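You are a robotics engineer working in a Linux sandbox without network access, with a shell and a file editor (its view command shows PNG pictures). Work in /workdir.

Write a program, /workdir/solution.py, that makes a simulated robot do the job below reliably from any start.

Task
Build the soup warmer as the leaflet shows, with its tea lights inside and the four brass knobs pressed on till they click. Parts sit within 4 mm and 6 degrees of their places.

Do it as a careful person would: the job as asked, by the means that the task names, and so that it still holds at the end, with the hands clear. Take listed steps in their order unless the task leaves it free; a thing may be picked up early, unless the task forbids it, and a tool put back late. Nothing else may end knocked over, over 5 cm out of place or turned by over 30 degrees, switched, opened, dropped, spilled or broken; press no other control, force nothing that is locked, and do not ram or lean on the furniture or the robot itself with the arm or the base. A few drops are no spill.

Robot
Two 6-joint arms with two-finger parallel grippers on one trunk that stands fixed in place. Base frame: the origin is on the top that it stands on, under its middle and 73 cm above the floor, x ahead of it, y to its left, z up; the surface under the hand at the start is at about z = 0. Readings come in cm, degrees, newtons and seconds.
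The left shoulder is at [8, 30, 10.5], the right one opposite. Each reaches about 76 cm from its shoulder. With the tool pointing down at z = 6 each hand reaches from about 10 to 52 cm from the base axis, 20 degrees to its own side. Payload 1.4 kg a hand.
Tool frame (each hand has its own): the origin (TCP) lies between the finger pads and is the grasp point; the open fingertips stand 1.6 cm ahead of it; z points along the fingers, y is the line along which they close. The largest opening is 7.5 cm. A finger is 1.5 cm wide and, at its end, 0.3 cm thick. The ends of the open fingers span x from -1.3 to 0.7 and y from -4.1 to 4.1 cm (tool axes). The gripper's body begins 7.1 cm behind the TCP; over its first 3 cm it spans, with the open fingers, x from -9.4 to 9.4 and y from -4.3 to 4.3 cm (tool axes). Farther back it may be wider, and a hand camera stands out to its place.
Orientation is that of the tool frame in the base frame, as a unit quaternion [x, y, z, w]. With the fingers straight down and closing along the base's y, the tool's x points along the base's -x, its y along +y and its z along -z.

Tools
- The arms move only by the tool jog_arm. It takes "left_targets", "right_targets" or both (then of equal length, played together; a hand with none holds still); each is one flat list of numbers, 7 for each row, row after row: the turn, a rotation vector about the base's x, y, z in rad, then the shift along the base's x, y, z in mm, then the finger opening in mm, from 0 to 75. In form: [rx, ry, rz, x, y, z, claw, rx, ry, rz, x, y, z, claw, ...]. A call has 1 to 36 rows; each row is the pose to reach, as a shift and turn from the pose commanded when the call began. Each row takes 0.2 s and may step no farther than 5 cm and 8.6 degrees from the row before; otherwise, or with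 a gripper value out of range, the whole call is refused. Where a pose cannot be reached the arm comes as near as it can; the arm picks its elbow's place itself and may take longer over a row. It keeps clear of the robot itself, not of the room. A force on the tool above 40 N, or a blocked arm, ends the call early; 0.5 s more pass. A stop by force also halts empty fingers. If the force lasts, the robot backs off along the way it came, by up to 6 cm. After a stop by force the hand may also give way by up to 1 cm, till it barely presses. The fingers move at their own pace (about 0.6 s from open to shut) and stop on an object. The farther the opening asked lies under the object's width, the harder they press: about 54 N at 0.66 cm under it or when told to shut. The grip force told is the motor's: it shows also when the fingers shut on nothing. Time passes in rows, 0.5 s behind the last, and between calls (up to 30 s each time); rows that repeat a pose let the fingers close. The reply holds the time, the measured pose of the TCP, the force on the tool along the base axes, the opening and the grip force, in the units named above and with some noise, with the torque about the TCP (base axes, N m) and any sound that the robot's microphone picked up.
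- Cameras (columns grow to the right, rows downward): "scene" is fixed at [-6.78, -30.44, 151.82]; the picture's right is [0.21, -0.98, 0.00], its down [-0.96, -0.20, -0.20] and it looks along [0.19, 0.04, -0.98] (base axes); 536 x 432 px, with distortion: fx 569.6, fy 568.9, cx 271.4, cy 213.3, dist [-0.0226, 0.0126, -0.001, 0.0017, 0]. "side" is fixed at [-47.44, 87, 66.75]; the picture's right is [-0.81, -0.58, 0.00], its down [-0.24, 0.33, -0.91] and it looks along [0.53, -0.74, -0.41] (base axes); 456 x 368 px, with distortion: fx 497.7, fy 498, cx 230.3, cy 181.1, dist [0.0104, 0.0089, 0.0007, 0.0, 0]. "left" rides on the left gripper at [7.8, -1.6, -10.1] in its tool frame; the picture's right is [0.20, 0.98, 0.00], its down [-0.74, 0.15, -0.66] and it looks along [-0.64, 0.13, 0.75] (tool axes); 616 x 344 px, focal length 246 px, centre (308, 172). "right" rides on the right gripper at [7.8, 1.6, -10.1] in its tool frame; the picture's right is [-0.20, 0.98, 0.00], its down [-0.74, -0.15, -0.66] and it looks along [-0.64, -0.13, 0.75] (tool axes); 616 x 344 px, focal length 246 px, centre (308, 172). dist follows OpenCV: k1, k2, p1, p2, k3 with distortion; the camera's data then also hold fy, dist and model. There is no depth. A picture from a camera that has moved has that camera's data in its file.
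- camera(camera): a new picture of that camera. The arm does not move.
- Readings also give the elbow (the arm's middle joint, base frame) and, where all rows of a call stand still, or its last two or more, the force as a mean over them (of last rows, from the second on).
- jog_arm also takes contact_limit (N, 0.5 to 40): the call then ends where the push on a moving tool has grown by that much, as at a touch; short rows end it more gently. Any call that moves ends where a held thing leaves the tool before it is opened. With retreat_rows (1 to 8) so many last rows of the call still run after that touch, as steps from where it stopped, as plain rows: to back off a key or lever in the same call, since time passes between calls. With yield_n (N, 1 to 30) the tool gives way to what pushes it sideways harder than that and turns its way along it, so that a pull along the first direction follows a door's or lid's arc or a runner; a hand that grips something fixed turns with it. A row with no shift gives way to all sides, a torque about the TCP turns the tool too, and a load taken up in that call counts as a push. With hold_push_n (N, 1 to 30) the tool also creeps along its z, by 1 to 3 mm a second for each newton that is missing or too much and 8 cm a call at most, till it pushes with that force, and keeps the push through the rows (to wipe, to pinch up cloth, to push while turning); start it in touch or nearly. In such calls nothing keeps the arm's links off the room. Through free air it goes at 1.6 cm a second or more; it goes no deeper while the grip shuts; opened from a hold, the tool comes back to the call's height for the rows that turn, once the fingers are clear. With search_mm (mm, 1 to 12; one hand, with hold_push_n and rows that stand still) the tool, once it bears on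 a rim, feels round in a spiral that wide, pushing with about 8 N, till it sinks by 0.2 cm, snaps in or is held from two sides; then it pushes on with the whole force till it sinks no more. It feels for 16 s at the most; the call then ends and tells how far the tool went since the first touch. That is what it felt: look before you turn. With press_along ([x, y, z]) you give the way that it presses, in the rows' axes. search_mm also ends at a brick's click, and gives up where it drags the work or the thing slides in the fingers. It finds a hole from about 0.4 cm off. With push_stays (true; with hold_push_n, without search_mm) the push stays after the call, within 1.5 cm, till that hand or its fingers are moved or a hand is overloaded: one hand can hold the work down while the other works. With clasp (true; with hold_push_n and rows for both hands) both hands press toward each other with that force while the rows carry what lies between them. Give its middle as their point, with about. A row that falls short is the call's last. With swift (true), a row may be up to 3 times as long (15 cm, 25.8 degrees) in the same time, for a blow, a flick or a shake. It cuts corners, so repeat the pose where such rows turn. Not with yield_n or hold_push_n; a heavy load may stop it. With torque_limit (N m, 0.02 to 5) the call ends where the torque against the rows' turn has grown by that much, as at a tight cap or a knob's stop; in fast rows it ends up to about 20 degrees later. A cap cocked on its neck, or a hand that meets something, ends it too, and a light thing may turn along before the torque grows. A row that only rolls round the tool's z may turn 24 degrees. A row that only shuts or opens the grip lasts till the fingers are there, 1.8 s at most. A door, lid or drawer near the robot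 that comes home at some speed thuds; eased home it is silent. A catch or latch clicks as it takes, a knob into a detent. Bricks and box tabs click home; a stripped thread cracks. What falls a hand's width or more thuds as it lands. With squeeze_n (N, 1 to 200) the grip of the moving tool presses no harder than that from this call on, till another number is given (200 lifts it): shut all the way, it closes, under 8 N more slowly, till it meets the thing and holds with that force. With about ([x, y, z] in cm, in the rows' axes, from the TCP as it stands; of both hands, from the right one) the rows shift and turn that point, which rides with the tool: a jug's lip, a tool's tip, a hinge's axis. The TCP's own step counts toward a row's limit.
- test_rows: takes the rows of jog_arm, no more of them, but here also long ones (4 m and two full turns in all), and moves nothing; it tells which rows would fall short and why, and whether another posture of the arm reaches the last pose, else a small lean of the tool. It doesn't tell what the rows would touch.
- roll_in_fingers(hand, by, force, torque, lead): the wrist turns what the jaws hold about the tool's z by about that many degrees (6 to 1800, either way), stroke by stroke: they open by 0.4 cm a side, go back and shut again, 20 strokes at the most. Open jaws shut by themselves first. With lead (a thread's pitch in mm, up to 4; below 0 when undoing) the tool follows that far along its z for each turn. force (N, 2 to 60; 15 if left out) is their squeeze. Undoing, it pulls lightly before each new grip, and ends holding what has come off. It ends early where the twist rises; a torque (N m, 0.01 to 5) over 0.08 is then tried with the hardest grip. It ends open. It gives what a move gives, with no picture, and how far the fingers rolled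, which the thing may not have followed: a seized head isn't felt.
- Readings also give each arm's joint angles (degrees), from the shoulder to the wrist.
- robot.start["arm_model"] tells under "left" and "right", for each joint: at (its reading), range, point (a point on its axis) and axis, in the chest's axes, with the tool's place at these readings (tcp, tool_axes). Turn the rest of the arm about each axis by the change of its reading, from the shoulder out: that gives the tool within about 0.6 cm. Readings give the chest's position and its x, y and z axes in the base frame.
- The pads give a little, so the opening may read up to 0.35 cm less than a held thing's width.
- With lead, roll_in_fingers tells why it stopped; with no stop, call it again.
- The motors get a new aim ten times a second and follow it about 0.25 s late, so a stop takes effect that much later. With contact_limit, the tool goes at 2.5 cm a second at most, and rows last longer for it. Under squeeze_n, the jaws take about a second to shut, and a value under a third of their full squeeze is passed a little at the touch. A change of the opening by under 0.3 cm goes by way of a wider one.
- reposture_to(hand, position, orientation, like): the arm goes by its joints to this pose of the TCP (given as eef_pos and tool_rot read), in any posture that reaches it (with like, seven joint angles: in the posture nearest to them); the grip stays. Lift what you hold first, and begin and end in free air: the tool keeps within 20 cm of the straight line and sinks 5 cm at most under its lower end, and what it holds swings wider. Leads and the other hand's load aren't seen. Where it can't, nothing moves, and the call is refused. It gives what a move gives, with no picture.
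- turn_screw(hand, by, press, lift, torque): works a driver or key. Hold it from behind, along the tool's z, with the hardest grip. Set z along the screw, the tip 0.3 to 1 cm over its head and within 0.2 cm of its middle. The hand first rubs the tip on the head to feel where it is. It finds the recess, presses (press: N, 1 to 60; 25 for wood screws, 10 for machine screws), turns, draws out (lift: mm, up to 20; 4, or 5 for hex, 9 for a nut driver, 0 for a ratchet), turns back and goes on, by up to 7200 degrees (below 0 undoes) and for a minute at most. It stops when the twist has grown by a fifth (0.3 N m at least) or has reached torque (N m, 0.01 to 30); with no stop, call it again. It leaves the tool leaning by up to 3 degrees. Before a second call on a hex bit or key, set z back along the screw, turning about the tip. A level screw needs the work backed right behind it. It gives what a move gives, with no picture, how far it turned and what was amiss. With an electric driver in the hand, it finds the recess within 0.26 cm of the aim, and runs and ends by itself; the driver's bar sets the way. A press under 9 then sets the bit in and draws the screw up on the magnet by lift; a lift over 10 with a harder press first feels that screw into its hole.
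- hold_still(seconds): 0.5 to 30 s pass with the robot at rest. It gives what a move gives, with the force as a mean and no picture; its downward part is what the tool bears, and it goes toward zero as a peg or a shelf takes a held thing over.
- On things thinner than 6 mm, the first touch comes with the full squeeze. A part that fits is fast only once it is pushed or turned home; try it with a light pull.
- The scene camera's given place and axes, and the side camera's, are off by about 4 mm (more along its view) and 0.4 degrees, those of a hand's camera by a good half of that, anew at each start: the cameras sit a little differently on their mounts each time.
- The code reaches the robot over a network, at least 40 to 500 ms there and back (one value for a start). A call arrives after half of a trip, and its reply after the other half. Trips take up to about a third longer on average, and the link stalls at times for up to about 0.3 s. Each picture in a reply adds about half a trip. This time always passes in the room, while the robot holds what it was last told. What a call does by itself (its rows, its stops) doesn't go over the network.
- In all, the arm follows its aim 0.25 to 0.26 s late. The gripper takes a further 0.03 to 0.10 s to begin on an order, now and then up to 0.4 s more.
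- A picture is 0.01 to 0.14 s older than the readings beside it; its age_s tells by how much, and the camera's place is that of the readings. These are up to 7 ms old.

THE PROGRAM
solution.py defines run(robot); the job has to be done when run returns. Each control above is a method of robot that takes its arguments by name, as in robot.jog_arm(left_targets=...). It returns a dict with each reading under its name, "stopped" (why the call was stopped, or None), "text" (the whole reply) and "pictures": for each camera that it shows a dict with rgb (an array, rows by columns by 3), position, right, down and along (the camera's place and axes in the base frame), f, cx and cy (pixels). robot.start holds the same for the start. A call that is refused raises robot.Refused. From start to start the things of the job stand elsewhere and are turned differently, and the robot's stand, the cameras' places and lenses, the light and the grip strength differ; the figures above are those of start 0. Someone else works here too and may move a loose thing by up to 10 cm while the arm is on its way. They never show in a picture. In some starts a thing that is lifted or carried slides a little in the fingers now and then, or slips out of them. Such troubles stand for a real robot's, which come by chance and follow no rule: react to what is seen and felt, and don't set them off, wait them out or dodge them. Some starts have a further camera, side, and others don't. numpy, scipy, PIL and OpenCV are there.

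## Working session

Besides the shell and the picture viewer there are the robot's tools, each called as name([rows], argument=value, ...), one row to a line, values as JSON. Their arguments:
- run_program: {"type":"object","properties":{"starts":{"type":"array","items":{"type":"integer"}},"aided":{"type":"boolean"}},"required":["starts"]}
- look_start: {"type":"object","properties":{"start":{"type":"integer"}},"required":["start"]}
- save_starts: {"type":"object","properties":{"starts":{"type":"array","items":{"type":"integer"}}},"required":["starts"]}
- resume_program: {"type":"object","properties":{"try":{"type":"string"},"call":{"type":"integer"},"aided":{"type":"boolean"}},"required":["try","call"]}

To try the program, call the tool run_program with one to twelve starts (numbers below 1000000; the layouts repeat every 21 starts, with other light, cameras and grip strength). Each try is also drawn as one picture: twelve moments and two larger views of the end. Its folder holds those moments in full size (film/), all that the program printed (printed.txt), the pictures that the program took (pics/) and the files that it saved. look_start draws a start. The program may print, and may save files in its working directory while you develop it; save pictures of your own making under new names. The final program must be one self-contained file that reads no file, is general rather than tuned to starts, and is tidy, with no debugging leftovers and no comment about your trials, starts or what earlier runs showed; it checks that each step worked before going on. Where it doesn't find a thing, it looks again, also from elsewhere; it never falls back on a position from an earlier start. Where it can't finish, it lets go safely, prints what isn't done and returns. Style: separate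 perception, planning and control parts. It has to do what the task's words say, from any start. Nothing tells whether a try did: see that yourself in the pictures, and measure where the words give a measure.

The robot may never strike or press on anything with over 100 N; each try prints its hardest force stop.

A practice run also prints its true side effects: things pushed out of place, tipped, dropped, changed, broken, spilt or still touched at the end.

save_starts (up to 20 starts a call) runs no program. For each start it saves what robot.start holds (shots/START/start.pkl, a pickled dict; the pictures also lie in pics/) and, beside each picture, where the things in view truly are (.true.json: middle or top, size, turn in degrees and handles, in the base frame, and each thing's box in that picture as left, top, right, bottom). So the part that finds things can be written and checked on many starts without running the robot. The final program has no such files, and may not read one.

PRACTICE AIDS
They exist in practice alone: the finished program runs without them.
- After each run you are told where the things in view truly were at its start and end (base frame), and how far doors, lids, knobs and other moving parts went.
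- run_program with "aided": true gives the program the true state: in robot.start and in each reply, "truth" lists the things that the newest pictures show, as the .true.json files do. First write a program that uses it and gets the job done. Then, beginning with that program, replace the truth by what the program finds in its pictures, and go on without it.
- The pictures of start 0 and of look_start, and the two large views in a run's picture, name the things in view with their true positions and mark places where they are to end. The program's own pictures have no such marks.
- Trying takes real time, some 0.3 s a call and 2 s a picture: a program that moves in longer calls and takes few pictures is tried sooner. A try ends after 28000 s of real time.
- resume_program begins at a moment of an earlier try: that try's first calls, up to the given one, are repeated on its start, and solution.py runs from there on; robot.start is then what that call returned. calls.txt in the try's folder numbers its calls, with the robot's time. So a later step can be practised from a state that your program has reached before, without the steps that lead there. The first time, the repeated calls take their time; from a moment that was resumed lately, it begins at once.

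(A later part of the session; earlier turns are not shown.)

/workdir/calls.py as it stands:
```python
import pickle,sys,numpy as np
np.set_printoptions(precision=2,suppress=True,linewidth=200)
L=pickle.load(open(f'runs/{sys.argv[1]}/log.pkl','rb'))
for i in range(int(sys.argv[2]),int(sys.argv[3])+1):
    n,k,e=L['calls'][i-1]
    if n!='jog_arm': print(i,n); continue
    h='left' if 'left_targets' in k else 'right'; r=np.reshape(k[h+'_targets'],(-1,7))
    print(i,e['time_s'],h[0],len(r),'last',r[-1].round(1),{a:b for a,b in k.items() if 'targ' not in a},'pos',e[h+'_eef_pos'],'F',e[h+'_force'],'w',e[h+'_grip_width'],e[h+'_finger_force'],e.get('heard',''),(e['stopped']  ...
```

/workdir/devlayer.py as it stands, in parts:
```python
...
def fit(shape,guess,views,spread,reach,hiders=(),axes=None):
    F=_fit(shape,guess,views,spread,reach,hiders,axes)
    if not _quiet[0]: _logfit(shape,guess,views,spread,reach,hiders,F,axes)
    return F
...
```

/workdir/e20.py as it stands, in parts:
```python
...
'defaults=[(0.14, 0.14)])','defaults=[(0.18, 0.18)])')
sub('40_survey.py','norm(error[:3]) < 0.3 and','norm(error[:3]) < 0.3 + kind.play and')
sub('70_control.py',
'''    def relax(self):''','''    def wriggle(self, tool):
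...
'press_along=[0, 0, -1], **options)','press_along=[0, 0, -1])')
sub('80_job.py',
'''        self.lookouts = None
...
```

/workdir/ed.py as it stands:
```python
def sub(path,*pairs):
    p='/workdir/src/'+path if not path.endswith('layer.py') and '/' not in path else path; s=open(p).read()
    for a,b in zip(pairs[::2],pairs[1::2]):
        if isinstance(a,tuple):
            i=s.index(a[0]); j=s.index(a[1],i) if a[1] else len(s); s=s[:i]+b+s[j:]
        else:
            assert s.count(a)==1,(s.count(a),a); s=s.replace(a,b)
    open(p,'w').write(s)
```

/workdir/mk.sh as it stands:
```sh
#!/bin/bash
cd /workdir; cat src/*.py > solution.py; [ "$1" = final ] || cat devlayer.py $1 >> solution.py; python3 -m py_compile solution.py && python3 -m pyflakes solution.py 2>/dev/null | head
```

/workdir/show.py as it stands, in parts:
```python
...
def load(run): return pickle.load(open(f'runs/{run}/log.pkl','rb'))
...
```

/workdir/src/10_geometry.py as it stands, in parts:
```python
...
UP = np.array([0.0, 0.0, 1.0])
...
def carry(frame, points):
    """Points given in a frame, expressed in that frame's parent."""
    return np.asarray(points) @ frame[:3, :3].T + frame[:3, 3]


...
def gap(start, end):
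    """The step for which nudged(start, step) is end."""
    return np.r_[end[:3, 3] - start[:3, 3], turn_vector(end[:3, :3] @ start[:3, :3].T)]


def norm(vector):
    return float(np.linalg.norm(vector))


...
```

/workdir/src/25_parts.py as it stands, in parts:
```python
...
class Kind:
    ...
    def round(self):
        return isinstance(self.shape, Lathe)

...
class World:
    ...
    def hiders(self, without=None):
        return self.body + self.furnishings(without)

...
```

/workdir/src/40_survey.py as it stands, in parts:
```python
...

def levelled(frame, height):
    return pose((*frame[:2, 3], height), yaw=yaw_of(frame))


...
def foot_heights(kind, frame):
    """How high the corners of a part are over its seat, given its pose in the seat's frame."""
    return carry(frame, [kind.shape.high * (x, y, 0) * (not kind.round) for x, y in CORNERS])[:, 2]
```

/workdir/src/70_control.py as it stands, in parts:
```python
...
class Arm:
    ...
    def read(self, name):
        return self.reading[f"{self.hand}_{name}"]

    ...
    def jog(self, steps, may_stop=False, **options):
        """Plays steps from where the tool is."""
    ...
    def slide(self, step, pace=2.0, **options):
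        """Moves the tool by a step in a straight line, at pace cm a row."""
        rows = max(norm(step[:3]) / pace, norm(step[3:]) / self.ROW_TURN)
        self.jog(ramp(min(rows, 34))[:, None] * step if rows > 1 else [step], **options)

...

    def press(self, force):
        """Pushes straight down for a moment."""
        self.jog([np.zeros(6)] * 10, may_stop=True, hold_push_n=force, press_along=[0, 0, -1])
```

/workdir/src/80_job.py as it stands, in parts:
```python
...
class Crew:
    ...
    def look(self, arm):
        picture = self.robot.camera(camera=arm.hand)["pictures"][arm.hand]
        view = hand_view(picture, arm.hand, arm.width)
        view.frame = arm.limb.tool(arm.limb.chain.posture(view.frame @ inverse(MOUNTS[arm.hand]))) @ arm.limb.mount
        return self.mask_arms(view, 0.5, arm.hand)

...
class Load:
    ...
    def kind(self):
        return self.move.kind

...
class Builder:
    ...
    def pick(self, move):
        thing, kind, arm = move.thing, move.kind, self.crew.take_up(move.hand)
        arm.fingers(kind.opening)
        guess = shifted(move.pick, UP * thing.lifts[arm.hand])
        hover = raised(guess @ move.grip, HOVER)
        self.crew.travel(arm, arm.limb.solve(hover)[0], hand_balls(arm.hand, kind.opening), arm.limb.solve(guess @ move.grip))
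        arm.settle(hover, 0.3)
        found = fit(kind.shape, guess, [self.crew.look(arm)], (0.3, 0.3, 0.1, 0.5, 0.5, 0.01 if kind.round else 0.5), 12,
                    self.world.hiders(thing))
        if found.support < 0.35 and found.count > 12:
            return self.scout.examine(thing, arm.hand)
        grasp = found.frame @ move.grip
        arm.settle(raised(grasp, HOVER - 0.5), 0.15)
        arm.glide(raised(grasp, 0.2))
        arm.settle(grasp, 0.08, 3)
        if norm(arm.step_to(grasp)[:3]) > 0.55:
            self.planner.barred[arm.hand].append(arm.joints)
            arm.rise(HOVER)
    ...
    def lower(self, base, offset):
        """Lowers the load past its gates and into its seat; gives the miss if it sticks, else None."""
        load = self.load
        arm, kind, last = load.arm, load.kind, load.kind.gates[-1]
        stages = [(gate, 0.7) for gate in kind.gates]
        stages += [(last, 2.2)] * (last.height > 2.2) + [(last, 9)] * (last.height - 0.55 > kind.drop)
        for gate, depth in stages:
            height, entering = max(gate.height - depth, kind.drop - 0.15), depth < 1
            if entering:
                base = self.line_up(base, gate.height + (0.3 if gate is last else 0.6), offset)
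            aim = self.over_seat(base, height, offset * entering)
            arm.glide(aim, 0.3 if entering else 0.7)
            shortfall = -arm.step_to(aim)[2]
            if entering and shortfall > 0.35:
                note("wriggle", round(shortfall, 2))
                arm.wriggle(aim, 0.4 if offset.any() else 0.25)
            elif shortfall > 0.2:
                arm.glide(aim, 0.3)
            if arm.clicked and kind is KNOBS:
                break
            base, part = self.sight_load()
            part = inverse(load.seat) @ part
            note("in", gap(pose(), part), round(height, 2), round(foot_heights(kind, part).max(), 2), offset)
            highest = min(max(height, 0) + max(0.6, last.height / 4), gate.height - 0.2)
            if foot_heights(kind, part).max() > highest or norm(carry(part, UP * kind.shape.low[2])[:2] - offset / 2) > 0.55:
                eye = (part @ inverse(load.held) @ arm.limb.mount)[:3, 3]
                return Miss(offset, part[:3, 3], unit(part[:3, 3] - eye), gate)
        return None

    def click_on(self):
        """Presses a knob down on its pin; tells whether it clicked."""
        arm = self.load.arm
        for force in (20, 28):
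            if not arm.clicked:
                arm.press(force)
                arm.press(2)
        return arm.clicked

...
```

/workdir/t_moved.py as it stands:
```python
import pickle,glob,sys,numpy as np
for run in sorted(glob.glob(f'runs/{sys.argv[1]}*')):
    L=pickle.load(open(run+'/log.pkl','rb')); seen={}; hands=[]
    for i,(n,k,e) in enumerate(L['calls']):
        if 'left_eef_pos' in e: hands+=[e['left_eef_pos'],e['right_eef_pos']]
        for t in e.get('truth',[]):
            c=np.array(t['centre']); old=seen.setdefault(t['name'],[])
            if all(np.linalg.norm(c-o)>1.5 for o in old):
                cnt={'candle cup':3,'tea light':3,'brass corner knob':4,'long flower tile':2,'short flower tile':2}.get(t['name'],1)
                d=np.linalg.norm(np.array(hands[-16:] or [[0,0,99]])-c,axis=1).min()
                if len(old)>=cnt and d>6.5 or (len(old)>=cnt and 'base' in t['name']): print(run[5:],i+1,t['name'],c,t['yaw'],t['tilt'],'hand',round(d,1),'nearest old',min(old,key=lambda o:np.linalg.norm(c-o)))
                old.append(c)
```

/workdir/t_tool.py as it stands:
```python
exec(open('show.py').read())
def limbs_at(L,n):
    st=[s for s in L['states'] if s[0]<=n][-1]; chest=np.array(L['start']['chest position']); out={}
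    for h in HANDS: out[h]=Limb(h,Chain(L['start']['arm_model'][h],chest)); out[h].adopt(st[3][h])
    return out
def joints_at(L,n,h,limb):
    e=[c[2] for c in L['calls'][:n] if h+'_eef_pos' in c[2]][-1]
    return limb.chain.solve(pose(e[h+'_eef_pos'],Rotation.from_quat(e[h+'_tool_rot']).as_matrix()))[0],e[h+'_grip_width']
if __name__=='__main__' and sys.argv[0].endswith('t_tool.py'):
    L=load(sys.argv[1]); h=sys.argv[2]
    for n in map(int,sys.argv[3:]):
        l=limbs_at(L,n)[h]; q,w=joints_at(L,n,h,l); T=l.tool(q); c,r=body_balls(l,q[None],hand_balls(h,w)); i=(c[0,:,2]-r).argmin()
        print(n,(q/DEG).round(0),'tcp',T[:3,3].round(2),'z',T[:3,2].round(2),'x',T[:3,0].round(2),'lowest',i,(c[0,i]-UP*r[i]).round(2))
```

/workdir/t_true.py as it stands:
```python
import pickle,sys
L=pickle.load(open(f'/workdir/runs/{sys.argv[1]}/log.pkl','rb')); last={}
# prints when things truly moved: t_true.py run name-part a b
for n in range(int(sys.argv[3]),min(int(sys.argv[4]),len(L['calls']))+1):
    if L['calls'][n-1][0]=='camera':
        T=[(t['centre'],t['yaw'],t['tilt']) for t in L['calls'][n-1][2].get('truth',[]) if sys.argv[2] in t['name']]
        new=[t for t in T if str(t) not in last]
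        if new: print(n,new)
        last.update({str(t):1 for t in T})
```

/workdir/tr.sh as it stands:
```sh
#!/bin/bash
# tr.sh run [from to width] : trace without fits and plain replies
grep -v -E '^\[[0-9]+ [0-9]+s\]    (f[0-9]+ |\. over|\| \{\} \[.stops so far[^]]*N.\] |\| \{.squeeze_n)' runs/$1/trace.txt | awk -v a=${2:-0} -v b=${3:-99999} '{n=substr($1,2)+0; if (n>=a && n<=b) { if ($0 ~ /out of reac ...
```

```bash
cd /workdir; python3 - <<'E'
from ed import sub
sub('80_job.py','''            if foot_heights(kind, part).max() > highest or norm(carry(part, UP * kind.shape.low[2])[:2] - offset / 2) > 0.55:
''','''            astray = (carry(part, UP * kind.shape.low[2])[:2] - offset / 2) / np.maximum(gate.capture, 0.55)
            if foot_heights(kind, part).max() > highest or norm(astray) > 1:
''')
E
./mk.sh; awk '{n=substr($1,2)+0; if (n>=98 && n<=133) print}' runs/028_start61/trace.txt | cut -c1-170 | sed -E 's/ +/ /g' | grep -v BOARD | head -40; python3 t_true.py 028_start61 cup 98 135; python3 calls.py 028_start61 104 119 | cut -c1-170; cat t_cup.py
```

```text
[98 170s] f250 BASE sup 0.89 n281 d0.2 at [35.52 0.98 0.04] T0 moved [ 0.2 -0.7 0.4 0. 0.3 -0.1]
[98 170s] f251 CUP sup 0.76 n187 d0.7 at [33.73 -4.9 2.75] T0 moved [-0.6 -1.4 0.6 0.1 -0.1 -0. ]
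[98 170s] -> truth [33.9, -4.6, 2.7] y-123.0 T0 SEATED
[98 170s] examine cup[20.7 5.5 0.8]T0 right
[104 178s] f254 CUP sup 0.90 n374 d1.5 at [20.37 5.62 0.71] T0 moved [-3.3 1.2 -1.4 -0. -0. 0. ]
[104 178s] -> truth [20.4, 5.7, 0.9] y50.0 T0 cup[20.4 5.6 0.9]T0r-0.14 cup[34.2 49.3 0.8]T0
[104 178s] pick right cup[20.4 5.6 0.9]T0r c2.0 ->0 [35.5 1. 2.6]T0 pitch10
[109 186s] f255 CUP sup 0.50 n187 d0.8 at [20.71 5.94 0.4 ] T1 moved [ 3.5 3.2 -3.1 -1.1 0.7 0. ]
[116 194s] | {'squeeze_n': 30} [] [0.2, 0.7, 0.6] 4.69 29.3
[118 196s] f256 CUP sup 0.39 n125 d1.1 at [20.73 5.84 3.92] T3 moved [ 0.9 0.1 0.8 -0.7 -0.2 0. ]
[118 196s] f257 CUP sup 0.39 n125 d2.0 at [20.69 5.7 4.07] T3 moved [ 0.5 -1.4 2.2 -1.6 0.2 0. ]
[118 196s] seat 0
[123 200s] f258 CUP sup 0.41 n127 d1.0 at [35.58 1.09 5.25] T2 moved [-0. 0.2 0.5 1.2 -0.7 -0. ]
[123 200s] f259 CUP sup 0.62 n131 d1.1 at [35.22 0.79 5.52] T4 moved [-3.6 -2.8 3.2 2.9 -2.5 -0. ]
[123 200s] f260 BASE sup 0.92 n259 d0.2 at [35.68 0.93 -0.02] T0 moved [ 1.6 -0.5 -0.2 -0.1 0.2 -0.3]
[128 205s] f261 CUP sup 0.62 n132 d0.8 at [35.79 0.99 3.51] T0 moved [-0.1 -0.1 0.2 0.3 0.1 0. ]
[128 205s] f262 CUP sup 0.63 n131 d1.1 at [35.79 0.99 3.51] T0 moved [-0.1 -0. 0.1 0.2 0. -0. ]
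[128 205s] f263 BASE sup 0.94 n173 d0.2 at [35.62 0.99 -0.01] T0 moved [-0.6 0.5 -0.1 -0.1 0.3 0.2]
[128 205s] . over [ 0.4 -1.4 1.2 -0. 0. -0. ]
[130 208s] . wriggle 0.57
[132 212s] f264 CUP sup 0.63 n132 d0.8 at [35.61 0.88 2.98] T0 moved [-0.1 0. 0. 0.1 0.1 -0. ]
[132 212s] f265 CUP sup 0.62 n132 d1.0 at [35.6 0.87 3. ] T0 moved [-0.2 -0.1 0.2 0. 0.2 -0. ]
[132 212s] f266 BASE sup 0.95 n162 d0.2 at [35.59 1.01 -0.07] T0 moved [-0.3 0.2 -0.7 -0.1 0.3 0. ]
[132 212s] . in [-0.8 -1. 4. 0.1 -0.4 -0.1] -0.15 0.4 [0. 0.]
98 [([34.0, 49.7, 0.9], 39.0, 0), ([33.9, -4.6, 2.7], -123.0, 0), ([20.4, 5.7, 0.9], 50.0, 0)]
118 [([20.5, 5.5, 4.3], 50.0, 1)]
123 [([35.1, 1.1, 5.6], 18.0, 2)]
128 [([35.8, 1.3, 3.6], 18.0, 2)]
132 [([35.6, 1.1, 3.1], 18.0, 2)]
135 [([35.7, 1.2, 4.9], 18.0, 2)]
104 camera
105 182.4 r 1 last [ 0.  0.  0.  0.  0.  0. 68.] {} pos [20.88, 5.42, 7.69] F [0.4, 4.8, 1.0] w 7.28 0.0  
106 test_rows
107 185.6 r 11 last [  0.1   0.1  -1.1  -7.1   3.5 -14.6  68. ] {} pos [19.84, 5.77, 5.77] F [-3.0, -3.9, -1.9] w 6.78 0.1  
108 186.5 r 1 last [ 0.  -0.  -0.   3.3 -0.   4.6 68. ] {} pos [20.02, 5.79, 6.27] F [3.2, 7.1, 0.8] w 6.78 0.0  
109 camera
110 187.5 r 1 last [-0.   0.   0.   5.2  3.3 -8.5 68. ] {} pos [20.55, 6.27, 5.75] F [-1.6, -2.9, -1.1] w 6.78 0.1  
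111 188.4 r 1 last [-0.   0.   0.  -0.1 -1.5 -3.3 68. ] {} pos [20.72, 6.06, 5.51] F [1.0, 1.3, 0.0] w 6.78 0.1  
112 189.3 r 1 last [-0.  -0.   0.  -1.8  0.6 -0.9 68. ] {} pos [20.66, 6.1, 5.52] F [-0.2, 0.8, -0.7] w 6.78 0.2  
113 190.7 r 4 last [  0.   -0.    0.   -1.7   0.8 -29.   68. ] {} pos [20.5, 6.08, 2.62] F [0.4, 0.1, 1.1] w 6.78 0.0  
114 191.6 r 1 last [ 0.  -0.  -0.  -0.1  1.1 -2.1 68. ] {} pos [20.52, 6.32, 2.43] F [2.1, 3.3, 0.3] w 6.78 0.0  
115 192.4 r 1 last [-0.   0.  -0.  -0.2 -0.8 -0.1 68. ] {} pos [20.49, 6.22, 2.36] F [-0.1, 0.5, 0.1] w 6.78 0.1  
116 194.2 r 1 last [0. 0. 0. 0. 0. 0. 0.] {'squeeze_n': 30} pos [20.45, 6.17, 2.16] F [0.2, 0.7, 0.6] w 4.69 29.3  
117 195.9 r 5 last [-0.   0.  -0.   0.8 -1.  40.1  0. ] {} pos [20.41, 5.95, 5.62] F [-0.7, 0.0, -1.2] w 4.69 28.6  
118 camera
119 test_rows
exec(open('show.py').read().split("if __name__")[0])
A=[]
for run in sorted(r[5:] for r in glob.glob(f'runs/{sys.argv[1]}*')):
    L=load(run); G=[]
    for i,f in enumerate(L['fits']):
        if f['shape']!='BASE' or not f['hiders'] or f['hiders'][-1][0]!='LIGHT' or L['fits'][i-1]['shape']!='LIGHT' or L['fits'][i-1]['axes'] is None or L['fits'][i-1]['n']!=f['n']: continue
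        T=L['calls'][f['n']-1][2].get('truth',[]); b=[t for t in T if t['name']=='warmer base']; k=[t for t in T if 'light' in t['name']]; c=[t for t in T if 'cup' in t['name']]
        if not b or not k or not c: continue
        B=f['F'][0]; K=f['hiders'][-1][1]; Bt=pose(b[0]['centre'][:2]+[0],yaw=b[0]['yaw']*DEG); Bt=min(Bt@GRATES.spins,key=lambda F:norm(gap(B,F)[3:]))
        seen=(inverse(B)@K)[:3,3]; near=lambda k:min((carry(inverse(Bt),np.array(t['centre'])) for t in k),key=lambda p:norm(p-seen)); true=(near(k)-near(c))[:2]
        if norm(true)>2: continue
        seat=min(CUPS.seats,key=lambda s:norm(s[:2,3]-seen[:2])); V=view_of(run,L,f['views'][0])
        F=fit(CUP,B@seat,[V],(.2,.2,.02,.01,.01,.01),5,[(BASE,B),(LIGHT,K)]); cup=(inverse(B)@F.frame)[:2,3]
        u=unit((seen-carry(inverse(B),V.eye))[:2]); R=np.array([u,[-u[1],u[0]]])
        r=np.r_[f['n'],R@(seen[:2]-seat[:2,3]-true)*10,R@(seen[:2]-cup-true)*10,F.support,F.count,R@(cup-seat[:2,3])*10]
        if G and r[0]-G[-1][-1][0]<22: G[-1].append(r)
        else: G.append([r])
    for g in G: m=np.mean(g,0); A.append(m); print(run[4:],int(g[0][0]),len(g),'old',m[1:3].round(1),'new',m[3:5].round(1),'sd',np.std(g,0)[3:5].round(1),'sup %.2f min %.2f n%d'%(m[5],np.min(g,0)[5],m[6]))
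A=np.array(A); print(A.mean(0)[1:5],A.std(0)[1:5])
```

```bash
cd /workdir; OMP_NUM_THREADS=1 timeout 100 python3 show.py 028_start61 255 256 259 r=75 s=3 c=3 2>&1 | tail -3
cat > t_z3.py <<'E'
exec(open('t_where.py').read().split("if sys.argv[0].endswith('t_where")[0])
import collections
R=collections.defaultdict(list)
for run in sorted(r[5:] for p in sys.argv[1:] for r in glob.glob(f'runs/{p}*')):
    L=load(run)
    for i,f in enumerate(L['fits']):
        if f['spread'] is not None and tuple(f['spread'])[:5]==(0.3,0.3,0.1,0.5,0.5):
            g=gap(f['guess'],f['F'][0])[:3]*10; R[f['shape']].append((f['F'][1],norm(g[:2]),g[2]))
            if (f['F'][1]<.6 and 'TILE' not in f['shape']) or abs(g[2])>1.5: print(run,f['n'],i,f['shape'],round(f['F'][1],2),f['F'][2],g.round(1))
for k,v in R.items(): print(k,np.percentile(v,[10,50,90],axis=0).T.round(2).tolist())
E
timeout 300 python3 t_z3.py 027 028
```

```text
027_start44 185 94 LIGHT 0.0 78 [0. 0. 0.]
027_start49 701 462 KNOB 0.88 60 [-0.3  1.1  2.6]
027_start51 679 470 KNOB 0.34 99 [ 0.9 -1.2 -1.3]
027_start51 730 498 KNOB 0.47 122 [0.1 1.5 0.5]
027_start51 768 507 KNOB 0.51 97 [ 2.   0.7 -0.4]
027_start56 655 507 KNOB 0.53 98 [ 0.8 -0.6 -0.8]
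027_start58 232 126 LIGHT 0.0 78 [0. 0. 0.]
027_start58 779 651 KNOB 0.44 97 [ 2.6  0.4 -1. ]
027_start61 252 125 LIGHT 0.55 78 [1.2 0.4 0.4]
027_start62 503 358 GRATE 0.71 570 [ 1.8 -2.7 -1.8]
027_start62 536 393 KNOB 0.05 99 [0.4 0.9 0. ]
027_start62 661 488 KNOB 0.79 61 [0.7 0.4 1.6]
028_start44 148 220 CUP 0.58 187 [-0.5 -0.7  1.8]
028_start44 741 788 KNOB 0.58 101 [-0.5  1.5  1.1]
028_start54 313 234 LIGHT 0.54 78 [1.  0.4 0.1]
028_start61 109 255 CUP 0.5 187 [ 3.5  3.2 -3.1]
028_start61 374 401 LIGHT 0.55 78 [ 1.1 -0.7  0.2]
028_start63 640 608 KNOB 0.59 98 [-2.   1.  -0.1]
028_start64 824 631 KNOB 0.7 61 [-1.2 -0.   1.9]
028_start66 213 120 LIGHT 0.55 78 [0.8 0.3 0.4]
028_start68 648 541 KNOB 0.56 95 [ 0.4 -2.8  0.6]
028_start71 590 715 KNOB 0.54 121 [ 0.4 -0.2  0.5]
028_start71 629 724 KNOB 0.52 97 [ 2.1 -0.  -1. ]
028_start71 663 750 KNOB 0.77 126 [-0.3  1.   1.6]
028_start71 690 756 KNOB 0.39 97 [-0.2 -0.   0.7]
028_start71 896 838 KNOB 0.34 101 [-7.1 -7.5  2.1]
028_start71 907 842 KNOB 0.49 95 [-0.2  0.4 -0.4]
028_start81 256 209 LIGHT 0.56 78 [-0.1 -0.4  0.7]
028_start81 698 702 KNOB 0.53 101 [ 0.1 -1.7 -1.3]
028_start81 741 735 KNOB 0.4 100 [ 2.8 -0.4  1.2]
CUP [[0.8, 0.87, 0.93], [0.43, 1.02, 2.25], [-0.38, 0.04, 0.42]]
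LIGHT [[0.64, 0.87, 0.97], [0.32, 0.82, 1.67], [-0.44, 0.07, 0.51]]
LONG_TILE [[0.54, 0.63, 0.92], [0.79, 1.57, 2.8], [-0.08, 0.04, 0.23]]
SHORT_TILE [[0.46, 0.55, 0.78], [0.51, 1.17, 2.53], [-0.17, 0.03, 0.36]]
GRATE [[0.62, 0.67, 0.7], [0.69, 1.24, 2.3], [-0.41, 0.02, 0.55]]
KNOB [[0.55, 0.76, 0.92], [0.34, 0.88, 1.95], [-0.39, 0.07, 0.52]]
```

View /workdir/v/a.png

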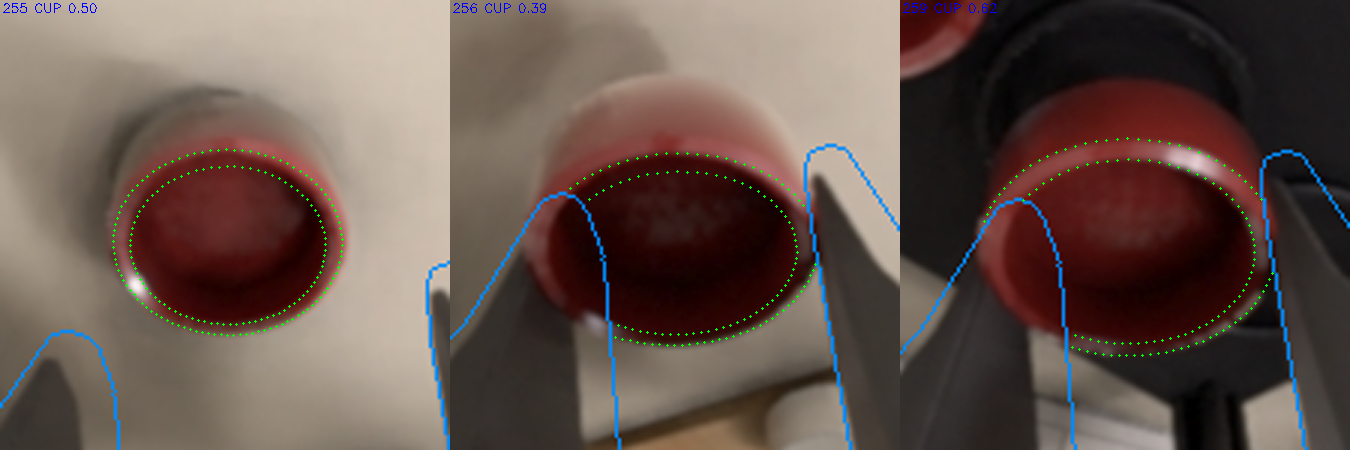

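```bash
cd /workdir; python3 - <<'E'
from ed import sub
sub('80_job.py',('        found = fit(kind.shape, guess, [self.crew.look(arm)]','        if found.support < 0.35 and found.count > 12'),'''        found = refit_part(thing, guess, self.crew.look(arm), self.world)
''')
sub('40_survey.py','''def levelled(frame, height):''','''def refit_part(thing, guess, view, world):
    """Fits an examined part once more, in the view of the hand that hovers over it."""
    spread = 0.3, 0.3, 0.07, 0.5, 0.5, 0.01 if thing.kind.round else 0.5
    fits = [fit(thing.kind.shape, guess, [view], spread, reach, world.hiders(thing)) for reach in (5, 12)]
    return max(fits, key=lambda found: found.support)


def levelled(frame, height):''')
E
./mk.sh; python3 calls.py 028_start80 730 736 | cut -c1-190;  python3 calls.py 028_start80 844 848 | cut -c1-190; python3 calls.py 028_start54 789 793 | cut -c1-190; python3 calls.py 028_start64 1049 1053 | cut -c1-190; python3 - <<'E'
import pickle,glob,numpy as np
np.set_printoptions(precision=2,suppress=True)
for d in sorted(glob.glob('/workdir/runs/02[5678]*')):
    L=pickle.load(open(d+'/log.pkl','rb')); C=L['calls']
    for i,(n,k,e) in enumerate(C):
        if n=='jog_arm' and e['stopped'] and 'limit' in e['stopped']:
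            h='left' if 'left_targets' in k else 'right'; p=C[i-1][2]
            print(d[-11:],i+1,C[i-1][1].get('hold_push_n'),p.get(h+'_force'),e[h+'_force'],np.subtract(e[h+'_eef_pos'],p.get(h+'_eef_pos',0)),e[h+'_grip_width'],e[h+'_joint angles'])
E
```

```text
730 1101.3 r 4 last [-0.  -0.  -0.   0.6  1.4 -3.8  0. ] {} pos [32.59, 2.47, 11.15] F [0.1, 0.6, 3.1] w 2.04 50.2  
731 camera
732 1105.0 r 10 last [0. 0. 0. 0. 0. 0. 0.] {'hold_push_n': 20, 'press_along': [0, 0, -1]} pos [32.54, 2.4, 10.89] F [-3.3, -2.3, 16.0] w 2.04 50.0 snap 
733 1107.8 r 10 last [0. 0. 0. 0. 0. 0. 0.] {'hold_push_n': 2, 'press_along': [0, 0, -1]} pos [32.51, 2.41, 10.94] F [-5.5, -6.3, 7.8] w 2.04 50.0  
734 1109.0 r 1 last [ 0.   0.   0.   0.   0.   0.  29.6] {} pos [32.6, 2.55, 10.52] F [0.0, 1.4, 0.6] w 2.94 0.0  stopped in row 1 (right hand): the force on the to
735 1110.8 r 5 last [-0.   0.   0.   0.3 -0.8 40.  29.6] {} pos [32.68, 2.45, 14.1] F [-0.2, -1.4, -1.1] w 2.94 0.1  
736 camera
844 camera
845 1312.9 r 10 last [0. 0. 0. 0. 0. 0. 0.] {'hold_push_n': 20, 'press_along': [0, 0, -1]} pos [43.4, 0.37, 10.56] F [-0.8, -1.5, 15.1] w 2.05 50.6 snap 
846 1315.8 r 10 last [0. 0. 0. 0. 0. 0. 0.] {'hold_push_n': 2, 'press_along': [0, 0, -1]} pos [43.42, 0.38, 10.6] F [-4.6, -3.7, 8.3] w 2.05 49.8  
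847 1316.8 r 1 last [ 0.   0.   0.   0.   0.   0.  29.6] {} pos [43.45, 0.43, 10.57] F [-4.9, -2.9, -1.6] w 3.34 0.0  stopped in row 1 (right hand): the force on the to
848 1318.4 r 4 last [-0.   0.   0.   0.1 -1.1 39.9 29.6] {} pos [43.44, 0.31, 14.35] F [-2.4, -1.7, -2.0] w 2.95 0.1  
789 camera
790 1100.0 l 10 last [0. 0. 0. 0. 0. 0. 0.] {'hold_push_n': 20, 'press_along': [0, 0, -1]} pos [39.82, 7.28, 10.37] F [-2.0, 0.9, 15.7] w 2.13 52.6 snap 
791 1102.6 l 10 last [0. 0. 0. 0. 0. 0. 0.] {'hold_push_n': 2, 'press_along': [0, 0, -1]} pos [39.86, 7.33, 10.42] F [-4.9, 3.2, 6.1] w 2.13 53.1  
792 1103.5 l 1 last [ 0.   0.   0.   0.   0.   0.  29.6] {} pos [40.08, 7.34, 10.21] F [3.3, -3.4, 1.4] w 3.6 0.0  stopped in row 1 (left hand): the force on the too
793 1105.7 l 5 last [ 0.   0.  -0.   0.1  0.3 40.  29.6] {} pos [40.01, 7.34, 13.82] F [-0.1, 0.2, 0.3] w 2.91 0.0  
1049 camera
1050 1307.4 l 10 last [0. 0. 0. 0. 0. 0. 0.] {'hold_push_n': 20, 'press_along': [0, 0, -1]} pos [44.01, 9.98, 10.46] F [-6.2, 2.8, 14.2] w 2.02 55.5 snap 
1051 1310.0 l 10 last [0. 0. 0. 0. 0. 0. 0.] {'hold_push_n': 2, 'press_along': [0, 0, -1]} pos [44.01, 9.99, 10.52] F [-7.4, 3.6, 7.9] w 2.02 55.5  
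1052 1310.8 l 1 last [ 0.   0.   0.   0.   0.   0.  29.6] {} pos [44.56, 9.65, 10.1] F [1.7, -1.0, -0.4] w 2.97 3.5  stopped in row 1 (left hand): the force on the too
1053 1312.4 l 5 last [ 0.   0.   0.  -0.2  0.1 40.  29.6] {} pos [44.16, 9.99, 14.08] F [-2.6, 1.8, -1.0] w 2.93 0.0  
025_start11 786 2 [-1.9, 0.4, 7.9] [0.6, -1.1, -0.2] [-0.19 -0.02 -0.17] 3.34 [39.3, 24.3, 0.0, 80.3, 64.0, 94.5, 5.7]
026_start35 865 2 [-6.0, -7.9, 6.3] [-5.4, -6.3, -2.3] [-0.13  0.25 -0.17] 3.33 [51.3, 39.4, 0.0, 61.3, 42.1, 94.1, 8.3]
026_start40 926 2 [-4.9, -7.2, 6.8] [0.2, 1.2, 0.3] [-0.1   0.1  -0.04] 2.98 [56.6, 36.6, 0.0, 62.1, 53.7, 87.8, 1.2]
027_start57 728 2 [-3.5, -2.9, 7.5] [1.4, 0.2, 0.1] [-0.01  0.02 -0.2 ] 3.39 [40.0, 29.2, 0.0, 72.4, 63.5, 85.6, -5.1]
027_start62 648 2 [-3.5, 0.0, 7.8] [0.1, 0.4, 0.4] [-0.07  0.01 -0.36] 2.98 [-0.4, 6.6, 0.0, 102.3, 60.9, 91.6, 6.0]
028_start54 792 2 [-4.9, 3.2, 6.1] [3.3, -3.4, 1.4] [ 0.22  0.01 -0.21] 3.6 [32.7, 16.2, 0.0, 92.3, 45.9, 88.4, 2.4]
028_start64 1052 2 [-7.4, 3.6, 7.9] [1.7, -1.0, -0.4] [ 0.55 -0.34 -0.42] 2.97 [28.1, 28.9, 0.0, 73.3, 58.9, 89.8, -3.8]
028_start80 734 2 [-5.5, -6.3, 7.8] [0.0, 1.4, 0.6] [ 0.09  0.14 -0.42] 2.94 [49.9, 15.5, 0.0, 93.4, 41.9, 88.6, 3.0]
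028_start80 847 2 [-4.6, -3.7, 8.3] [-4.9, -2.9, -1.6] [ 0.03  0.05 -0.03] 3.34 [38.4, 34.0, 0.0, 65.7, 55.0, 89.4, 5.9]
```

```bash
cd /workdir; python3 - <<'E'
import pickle,glob,numpy as np
np.set_printoptions(precision=2,suppress=True)
A=[]
for d in sorted(glob.glob('/workdir/runs/02[678]*')):
    L=pickle.load(open(d+'/log.pkl','rb')); C=L['calls']
    for i,(n,k,e) in enumerate(C):
        if n=='jog_arm' and C[i-1][1].get('hold_push_n')==2 and 'hold_push_n' not in k:
            h='left' if 'left_targets' in k else 'right'; p=C[i-1][2]
            if k[h+'_targets'][-1]>20: A.append(np.r_[p[h+'_force'],np.subtract(e[h+'_eef_pos'],p[h+'_eef_pos'])*10,bool(e['stopped']),p[h+'_eef_pos'][2],C[i-2][2][h+'_force'][2]])
        if 'pop' in str(e.get('heard')): print(d,i,k if n!='jog_arm' else '')
A=np.array(A); print(len(A)); print(np.percentile(A,[0,10,50,90,100],axis=0)); print(np.corrcoef(A[:,2],A[:,5])[0,1])
E
grep -l pop runs/*/trace.txt | head; for f in $(grep -l "pop" runs/*/trace.txt | head -3); do grep -B3 "pop" $f | cut -c1-200 | head -5; done
```

```text
/workdir/runs/027_start58 680 
71
[[-7.5  -7.9   4.8  -1.3  -3.4  -8.6   0.    9.91 11.5 ]
 [-6.3  -5.5   5.6  -0.5  -0.8  -4.5   0.   10.19 15.1 ]
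 [-3.8  -0.9   6.9   0.3   0.   -2.8   0.   10.49 17.  ]
 [-2.    3.2   7.9   1.7   1.2   0.4   1.   10.73 19.6 ]
 [ 0.2   4.    9.3   5.5   2.5   1.2   1.   11.53 22.2 ]]
-0.03678145785424262
runs/015_start2/trace.txt
runs/027_start58/trace.txt
[786 976s]   TROUBLE the base is not where it was
[786 976s]    -> truth [37.4, 12.4, 9.4] y-66.0 T0 NOT
[786 976s] recover
[787 978s]    | {} ['heard: pop']  [2.4, 3.3, -0.9] 2.05 50.2
[678 874s]    | {'hold_push_n': 2, 'press_along': [0, 0, -1]} []  [-2.3, 3.0, 7.8] 2.09 53.3
[679 877s]    | {'hold_push_n': 28, 'press_along': [0, 0, -1]} []  [-1.6, 2.3, 26.3] 2.09 53.3
[680 880s]    | {'hold_push_n': 2, 'press_along': [0, 0, -1]} []  [-4.1, 4.8, 7.5] 2.09 53.3
[681 881s]    | {} ['heard: pop']  [-1.8, 2.4, -2.6] 2.09 53.2
```

```bash
cd /workdir; ./tr.sh 027_start58 640 705 150 | head -40; python3 - <<'E'
import pickle,glob
for d in sorted(glob.glob('/workdir/runs/02[5678]*')):
    L=pickle.load(open(d+'/log.pkl','rb')); C=L['calls']
    for i,(n,k,e) in enumerate(C):
        if n!='jog_arm' and ('heard' in e or 'heard' in e['text']): print(d[-11:],i+1,n,e.get('heard'))
E
python3 t_true.py 027_start58 knob 655 700
```

```text
[641] -> truth [45.0, 21.2, 0.9] y56.0 T0 knob[44.9 21.4 0.8]T0l+0.09 knob[12. 17.5 0.8]T0 knob[28.5 -9.5 1.7]T0
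[641] pick left knob[44.9 21.4 0.8]T0l c1.2 ->1 [24.4 9. 9.4]T0 pitch10
[652] seat 1
[662] . wriggle 0.69
[664] . in [1. -1. 12.1 0.9 -1.2 0. ] 0.45 1.21 [0. 0.]
[673] . in [-2.1 -1. 4.8 -0.3 -0.1 0. ] 0.45 0.48 [-0.21 0.01]
[676] . in [-1.4 -0.2 1.1 0. 0.4 0.1] -0.15 0.11 [-0.21 0.01]
[677] | {'hold_push_n': 20, 'press_along': [0, 0, -1]} [] [0.6, 0.8, 19.0] 2.09 53.1
[678] | {'hold_push_n': 2, 'press_along': [0, 0, -1]} [] [-2.3, 3.0, 7.8] 2.09 53.3
[679] | {'hold_push_n': 28, 'press_along': [0, 0, -1]} [] [-1.6, 2.3, 26.3] 2.09 53.3
[680] | {'hold_push_n': 2, 'press_along': [0, 0, -1]} [] [-4.1, 4.8, 7.5] 2.09 53.3
[681] | {} ['heard: pop'] [-1.8, 2.4, -2.6] 2.09 53.2
[689] . in [-1.4 -0.9 5.7 -0.1 0.2 -0.5] 0.45 0.57 [-0.21 0.01]
[691] | {} ['heard: snap'] [2.1, -1.7, 6.7] 2.09 53.1
[693] confirm knob 1 left
[694] -> truth [24.4, 8.7, 9.4] y-1.0 T0 SEATED
[694] examine knob[28.5 -9.5 1.7]T0 left
[700] -> truth [28.3, -9.5, 1.8] y95.0 T0 knob[28.4 -9.1 1.7]T0l+0.11 knob[12. 17.5 0.8]T0
[700] pick left knob[28.4 -9.1 1.7]T0l c1.3 ->0 [35.1 12.3 9.3]T0 pitch10
656 [([24.3, 8.7, 12.8], -1.0, 1), ([29.0, 31.0, 9.4], 36.0, 0), ([28.3, -9.5, 1.8], 95.0, 0)]
659 [([24.4, 8.6, 11.0], -1.0, 1)]
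664 [([24.5, 8.5, 10.5], -1.0, 1)]
667 [([24.5, 8.2, 12.2], -2.0, 1)]
670 [([24.4, 8.7, 10.9], -2.0, 1)]
673 [([24.4, 8.7, 9.8], -2.0, 1)]
676 [([24.5, 8.7, 9.4], -1.0, 0)]
683 [([24.5, 8.7, 12.5], -1.0, 3)]
686 [([24.4, 8.8, 11.0], -2.0, 1)]
689 [([24.4, 8.7, 9.9], -2.0, 0)]
694 [([24.4, 8.7, 9.4], -1.0, 0)]
```

```bash
cd /workdir; python3 - <<'E'
from ed import sub
sub('70_control.py',('    def press(self, force):',''),'''    def press(self, force):
        """Pushes straight down for a moment, and eases off."""
        for push in (force, 2):
            self.jog([np.zeros(6)] * 10, may_stop=True, hold_push_n=push, press_along=[0, 0, -1])
        self.slide(np.r_[UP * 0.2, 0, 0, 0], may_stop=True)


''')
sub('80_job.py','''                arm.press(force)
                arm.press(2)
''','''                arm.press(force)
''')
E
./mk.sh; grep -E "thud|slipped|left the tool" runs/0{19,2?}_*/trace.txt | sed -E 's/runs.//; s/.trace.txt//; s/; the commanded.*//; s/ +/ /g' | cut -c1-140; ls runs | cut -c1-3 | uniq -c | tail -12 | tr '\n' ' '; timeout 200 python3 t_moved.py 028 | cut -c1-150 | head -30
```

```text
021_start1:[219 352s] | {} ['stopped in row 4 (left hand): the held thing left the tool
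022_start19:[973 1264s] TROUBLE a knob slipped out of the fingers
024_start19:[91 186s] | {} ['stopped in row 4 (right hand): the held thing left the tool
024_start19:[467 663s] TROUBLE a long tile slipped out of the fingers
025_start12:[671 853s] | {} ['stopped in row 5 (left hand): the held thing left the tool
025_start16:[157 250s] | {} ['stopped in row 4 (left hand): the held thing left the tool
025_start16:[303 426s] | {} ['stopped in row 4 (left hand): the held thing left the tool
025_start19:[931 1155s] | {} ['stopped in row 2 (right hand): the held thing left the tool
025_start19:[931 1155s] TROUBLE the right arm stopped in row 2 (right hand): the held thing left the tool
026_start21:[163 295s] | {} ['stopped in row 4 (right hand): the held thing left the tool
026_start22:[260 437s] | {} ['stopped in row 3 (left hand): the held thing left the tool
026_start26:[138 221s] | {} ['stopped in row 4 (right hand): the held thing left the tool
026_start26:[140 222s] TROUBLE a cup slipped out of the fingers
026_start27:[635 775s] TROUBLE a knob slipped out of the fingers
026_start39:[129 181s] | {} ['stopped in row 4 (left hand): the held thing left the tool
027_start44: fits = [(0, fit(shape, tool @ held, [view], (0.12, 0.05, 0.12, 0.6, 1.5, 0.6), 5, hiders, pinch)), (5, slipped(0, 0))]
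027_start51:[217 314s] | {} ['stopped in row 3 (left hand): the held thing left the tool
027_start54:[91 137s] | {} ['stopped in row 3 (left hand): the held thing left the tool
027_start55:[828 991s] | {} ['stopped in row 4 (right hand): the held thing left the tool
027_start56:[113 156s] | {} ['stopped in row 4 (left hand): the held thing left the tool
027_start58:[712 919s] TROUBLE a knob slipped out of the fingers
028_start54:[85 146s] | {} ['stopped in row 4 (left hand): the held thing left the tool
028_start66:[85 129s] | {} ['stopped in row 4 (left hand): the held thing left the tool
028_start66:[650 745s] | {} ['stopped in row 4 (right hand): the held thing left the tool
028_start68:[183 257s] | {} ['stopped in row 4 (right hand): the held thing left the tool
      1 017       1 018      12 019       2 020       2 021       2 022       2 023       2 024      12 025      12 026      12 027      12 028 028_start44 221 beech board [ 33.  -30.5   1.3] -90.0 0 hand 17.4 nearest old [33.  30.5  1.1]
028_start63 11 beech board [33.  10.5  1.1] -90.0 0 hand 21.3 nearest old [ 33.  -50.5   1.3]
028_start64 777 brass corner knob [ 64.2 -11.    0.9] -134.0 0 hand 11.2 nearest old [ 57.9 -10.9   0.9]
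028_start64 935 beech board [ 32.9 -10.7   1.3] -90.0 0 hand 26.2 nearest old [33.  50.5  1.1]
```

```bash
cd /workdir; ./tr.sh 027_start58 700 745 130 | head -12; python3 calls.py 027_start58 709 713 | cut -c1-150; ./tr.sh 026_start27 620 660 130 | head -12;  python3 calls.py 026_start27 631 636 | cut -c1-150; ./tr.sh 026_start26 125 160 130 | head; python3 calls.py 026_start26 136 141 | cut -c1-150;  ./tr.sh 024_start19 440 480 130 | head
```

```text
[700] -> truth [28.3, -9.5, 1.8] y95.0 T0 knob[28.4 -9.1 1.7]T0l+0.11 knob[12. 17.5 0.8]T0
[700] pick left knob[28.4 -9.1 1.7]T0l c1.3 ->0 [35.1 12.3 9.3]T0 pitch10
[712] TROUBLE a knob slipped out of the fingers
[712] recover
[714] miss
[714] examine knob[28.4 -9.1 1.7]T0l left
[720] miss
[720] -> truth [28.9, -13.0, 2.0] y-145.0 T88 knob[12. 17.5 0.8]T0 knob[29.4 -12.5 1.7]T0
[720] examine knob[12. 17.5 0.8]T0 left
[728] -> truth [11.6, 16.8, 0.9] y-91.0 T0 knob[11.8 17.2 0.8]T0l+0.16 knob[29.4 -12.5 1.7]T0
[728] pick left knob[11.8 17.2 0.8]T0l c1.3 ->0 [35.1 12.3 9.3]T0 pitch10
[740] seat 0
709 916.5 l 1 last [-0.   0.  -0.   0.1  0.2  2.4 38. ] {} pos [27.78, -10.34, 3.11] F [3.8, -7.8, 1.6] w 3.76 0.0  
710 917.6 l 1 last [0. 0. 0. 0. 0. 0. 0.] {'squeeze_n': 200} pos [27.74, -10.44, 3.28] F [-0.3, 1.2, -1.0] w 2.08 52.6  
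711 919.2 l 5 last [ 0.   0.   0.  -0.2  0.6 40.   0. ] {} pos [27.73, -10.42, 7.05] F [-0.9, 1.1, -0.8] w 0.0 40.8  
712 camera
713 920.5 l 1 last [ 0.   0.   0.   0.   0.   0.  29.6] {} pos [27.73, -10.46, 7.15] F [-0.7, 0.7, -1.6] w 2.99 0.0  
[626] -> truth [15.7, -25.4, 0.9] y-40.0 T0 knob[15.5 -25. 0.8]T0r+0.59
[626] pick right knob[15.5 -25. 0.8]T0r c2.6 ->0 [16.1 -17.7 9.4]T0 pitch15
[635] TROUBLE a knob slipped out of the fingers
[635] recover
[637] miss
[637] examine knob[15.5 -25. 0.8]T0r right
[643] -> truth [16.8, -23.7, 1.1] y-2.0 T88 knob[16.5 -23.5 1.1]T91r+0.47
[643] pick right knob[16.5 -23.5 1.1]T91r c7.4 ->None [15. 6. 1.2]T90 pitch24
[654] set_down
631 771.6 r 4 last [ -0.    0.    0.   -0.1   0.3 -28.9  38. ] {} pos [16.01, -25.13, 2.55] F [-0.8, -2.1, 2.5] w 3.8 0.0  
632 772.4 r 1 last [ 0.   0.   0.  -1.  -0.5 -2.2 38. ] {} pos [15.87, -25.21, 2.26] F [-0.3, -0.5, 2.0] w 3.8 0.0  
633 773.3 r 1 last [0. 0. 0. 0. 0. 0. 0.] {'squeeze_n': 200} pos [15.77, -25.17, 2.21] F [-0.6, 0.1, -0.3] w 2.06 59.9  
634 774.9 r 5 last [ 0.  -0.   0.  -0.2  0.1 40.5  0. ] {} pos [15.81, -25.23, 6.03] F [1.8, -0.1, -0.4] w 0.01 45.6  
635 camera
636 775.9 r 1 last [ 0.   0.   0.   0.   0.   0.  29.6] {} pos [15.84, -25.26, 6.02] F [-0.5, 0.1, -0.9] w 3.0 0.0  
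[127] -> truth [25.9, 18.1, 1.8] y158.0 T0 cup[26.2 19. 1.8]T0r-0.48
[127] pick right cup[26.2 19. 1.8]T0r c2.7 ->2 [38.7 -21. 2.6]T0 pitch20
[138] | {} ['stopped in row 4 (right hand): the held thing left the tool; the commanded pose is now the measured one'] STOP stoppe
[140] TROUBLE a cup slipped out of the fingers
[140] recover
[142] miss
[142] examine cup[26.2 19. 1.8]T0r right
[149] -> truth [25.7, 17.8, 1.8] y152.0 T0 cup[25.8 18. 1.8]T0r-0.06
[149] pick right cup[25.8 18. 1.8]T0r c2.6 ->2 [38.7 -21. 2.6]T0 pitch20
[159] seat 2
136 216.8 r 1 last [-0.   0.  -0.  -0.5 -2.4 -6.2 68. ] {} pos [25.86, 18.36, 3.53] F [-4.4, -10.8, -1.6] w 6.77 0.0  
137 218.8 r 1 last [0. 0. 0. 0. 0. 0. 0.] {'squeeze_n': 30} pos [25.75, 18.45, 3.7] F [1.2, 3.0, 0.8] w 4.68 25.7  
138 221.2 r 4 last [-0.   0.   0.   0.2 -1.3 39.9  0. ] {} pos [25.95, 18.24, 7.71] F [-2.7, -9.2, -3.8] w 1.69 0.3  stopped in row 4 (right hand): th
139 222.1 r 1 last [-0.   0.   0.  -1.8  0.8 -0.2  0. ] {} pos [25.75, 18.53, 7.92] F [4.2, 10.2, 2.5] w 0.0 0.0  
140 camera
141 223.9 r 1 last [ 0.  0.  0.  0.  0.  0. 56.] {} pos [25.69, 18.41, 7.72] F [-3.3, -9.5, -2.8] w 5.57 0.1  
[441] TROUBLE a pose is out of reach
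[441] -> truth [41.0, -0.7, 13.2] y-105.0 T7 NOT
[441] recover
[442] set_down
[450] examine long tile[37.1 -32.1 4. ]T0r right
[456] -> truth [37.6, -32.7, 3.7] y-92.0 T0 long tile[37.1 -32. 4. ]T0r-0.13
[456] pick right long tile[37.1 -32. 4. ]T0r c2.3 ->0 [40.8 -0.2 4.6]T0 pitch10
[467] TROUBLE a long tile slipped out of the fingers
[467] recover
[469] miss
```

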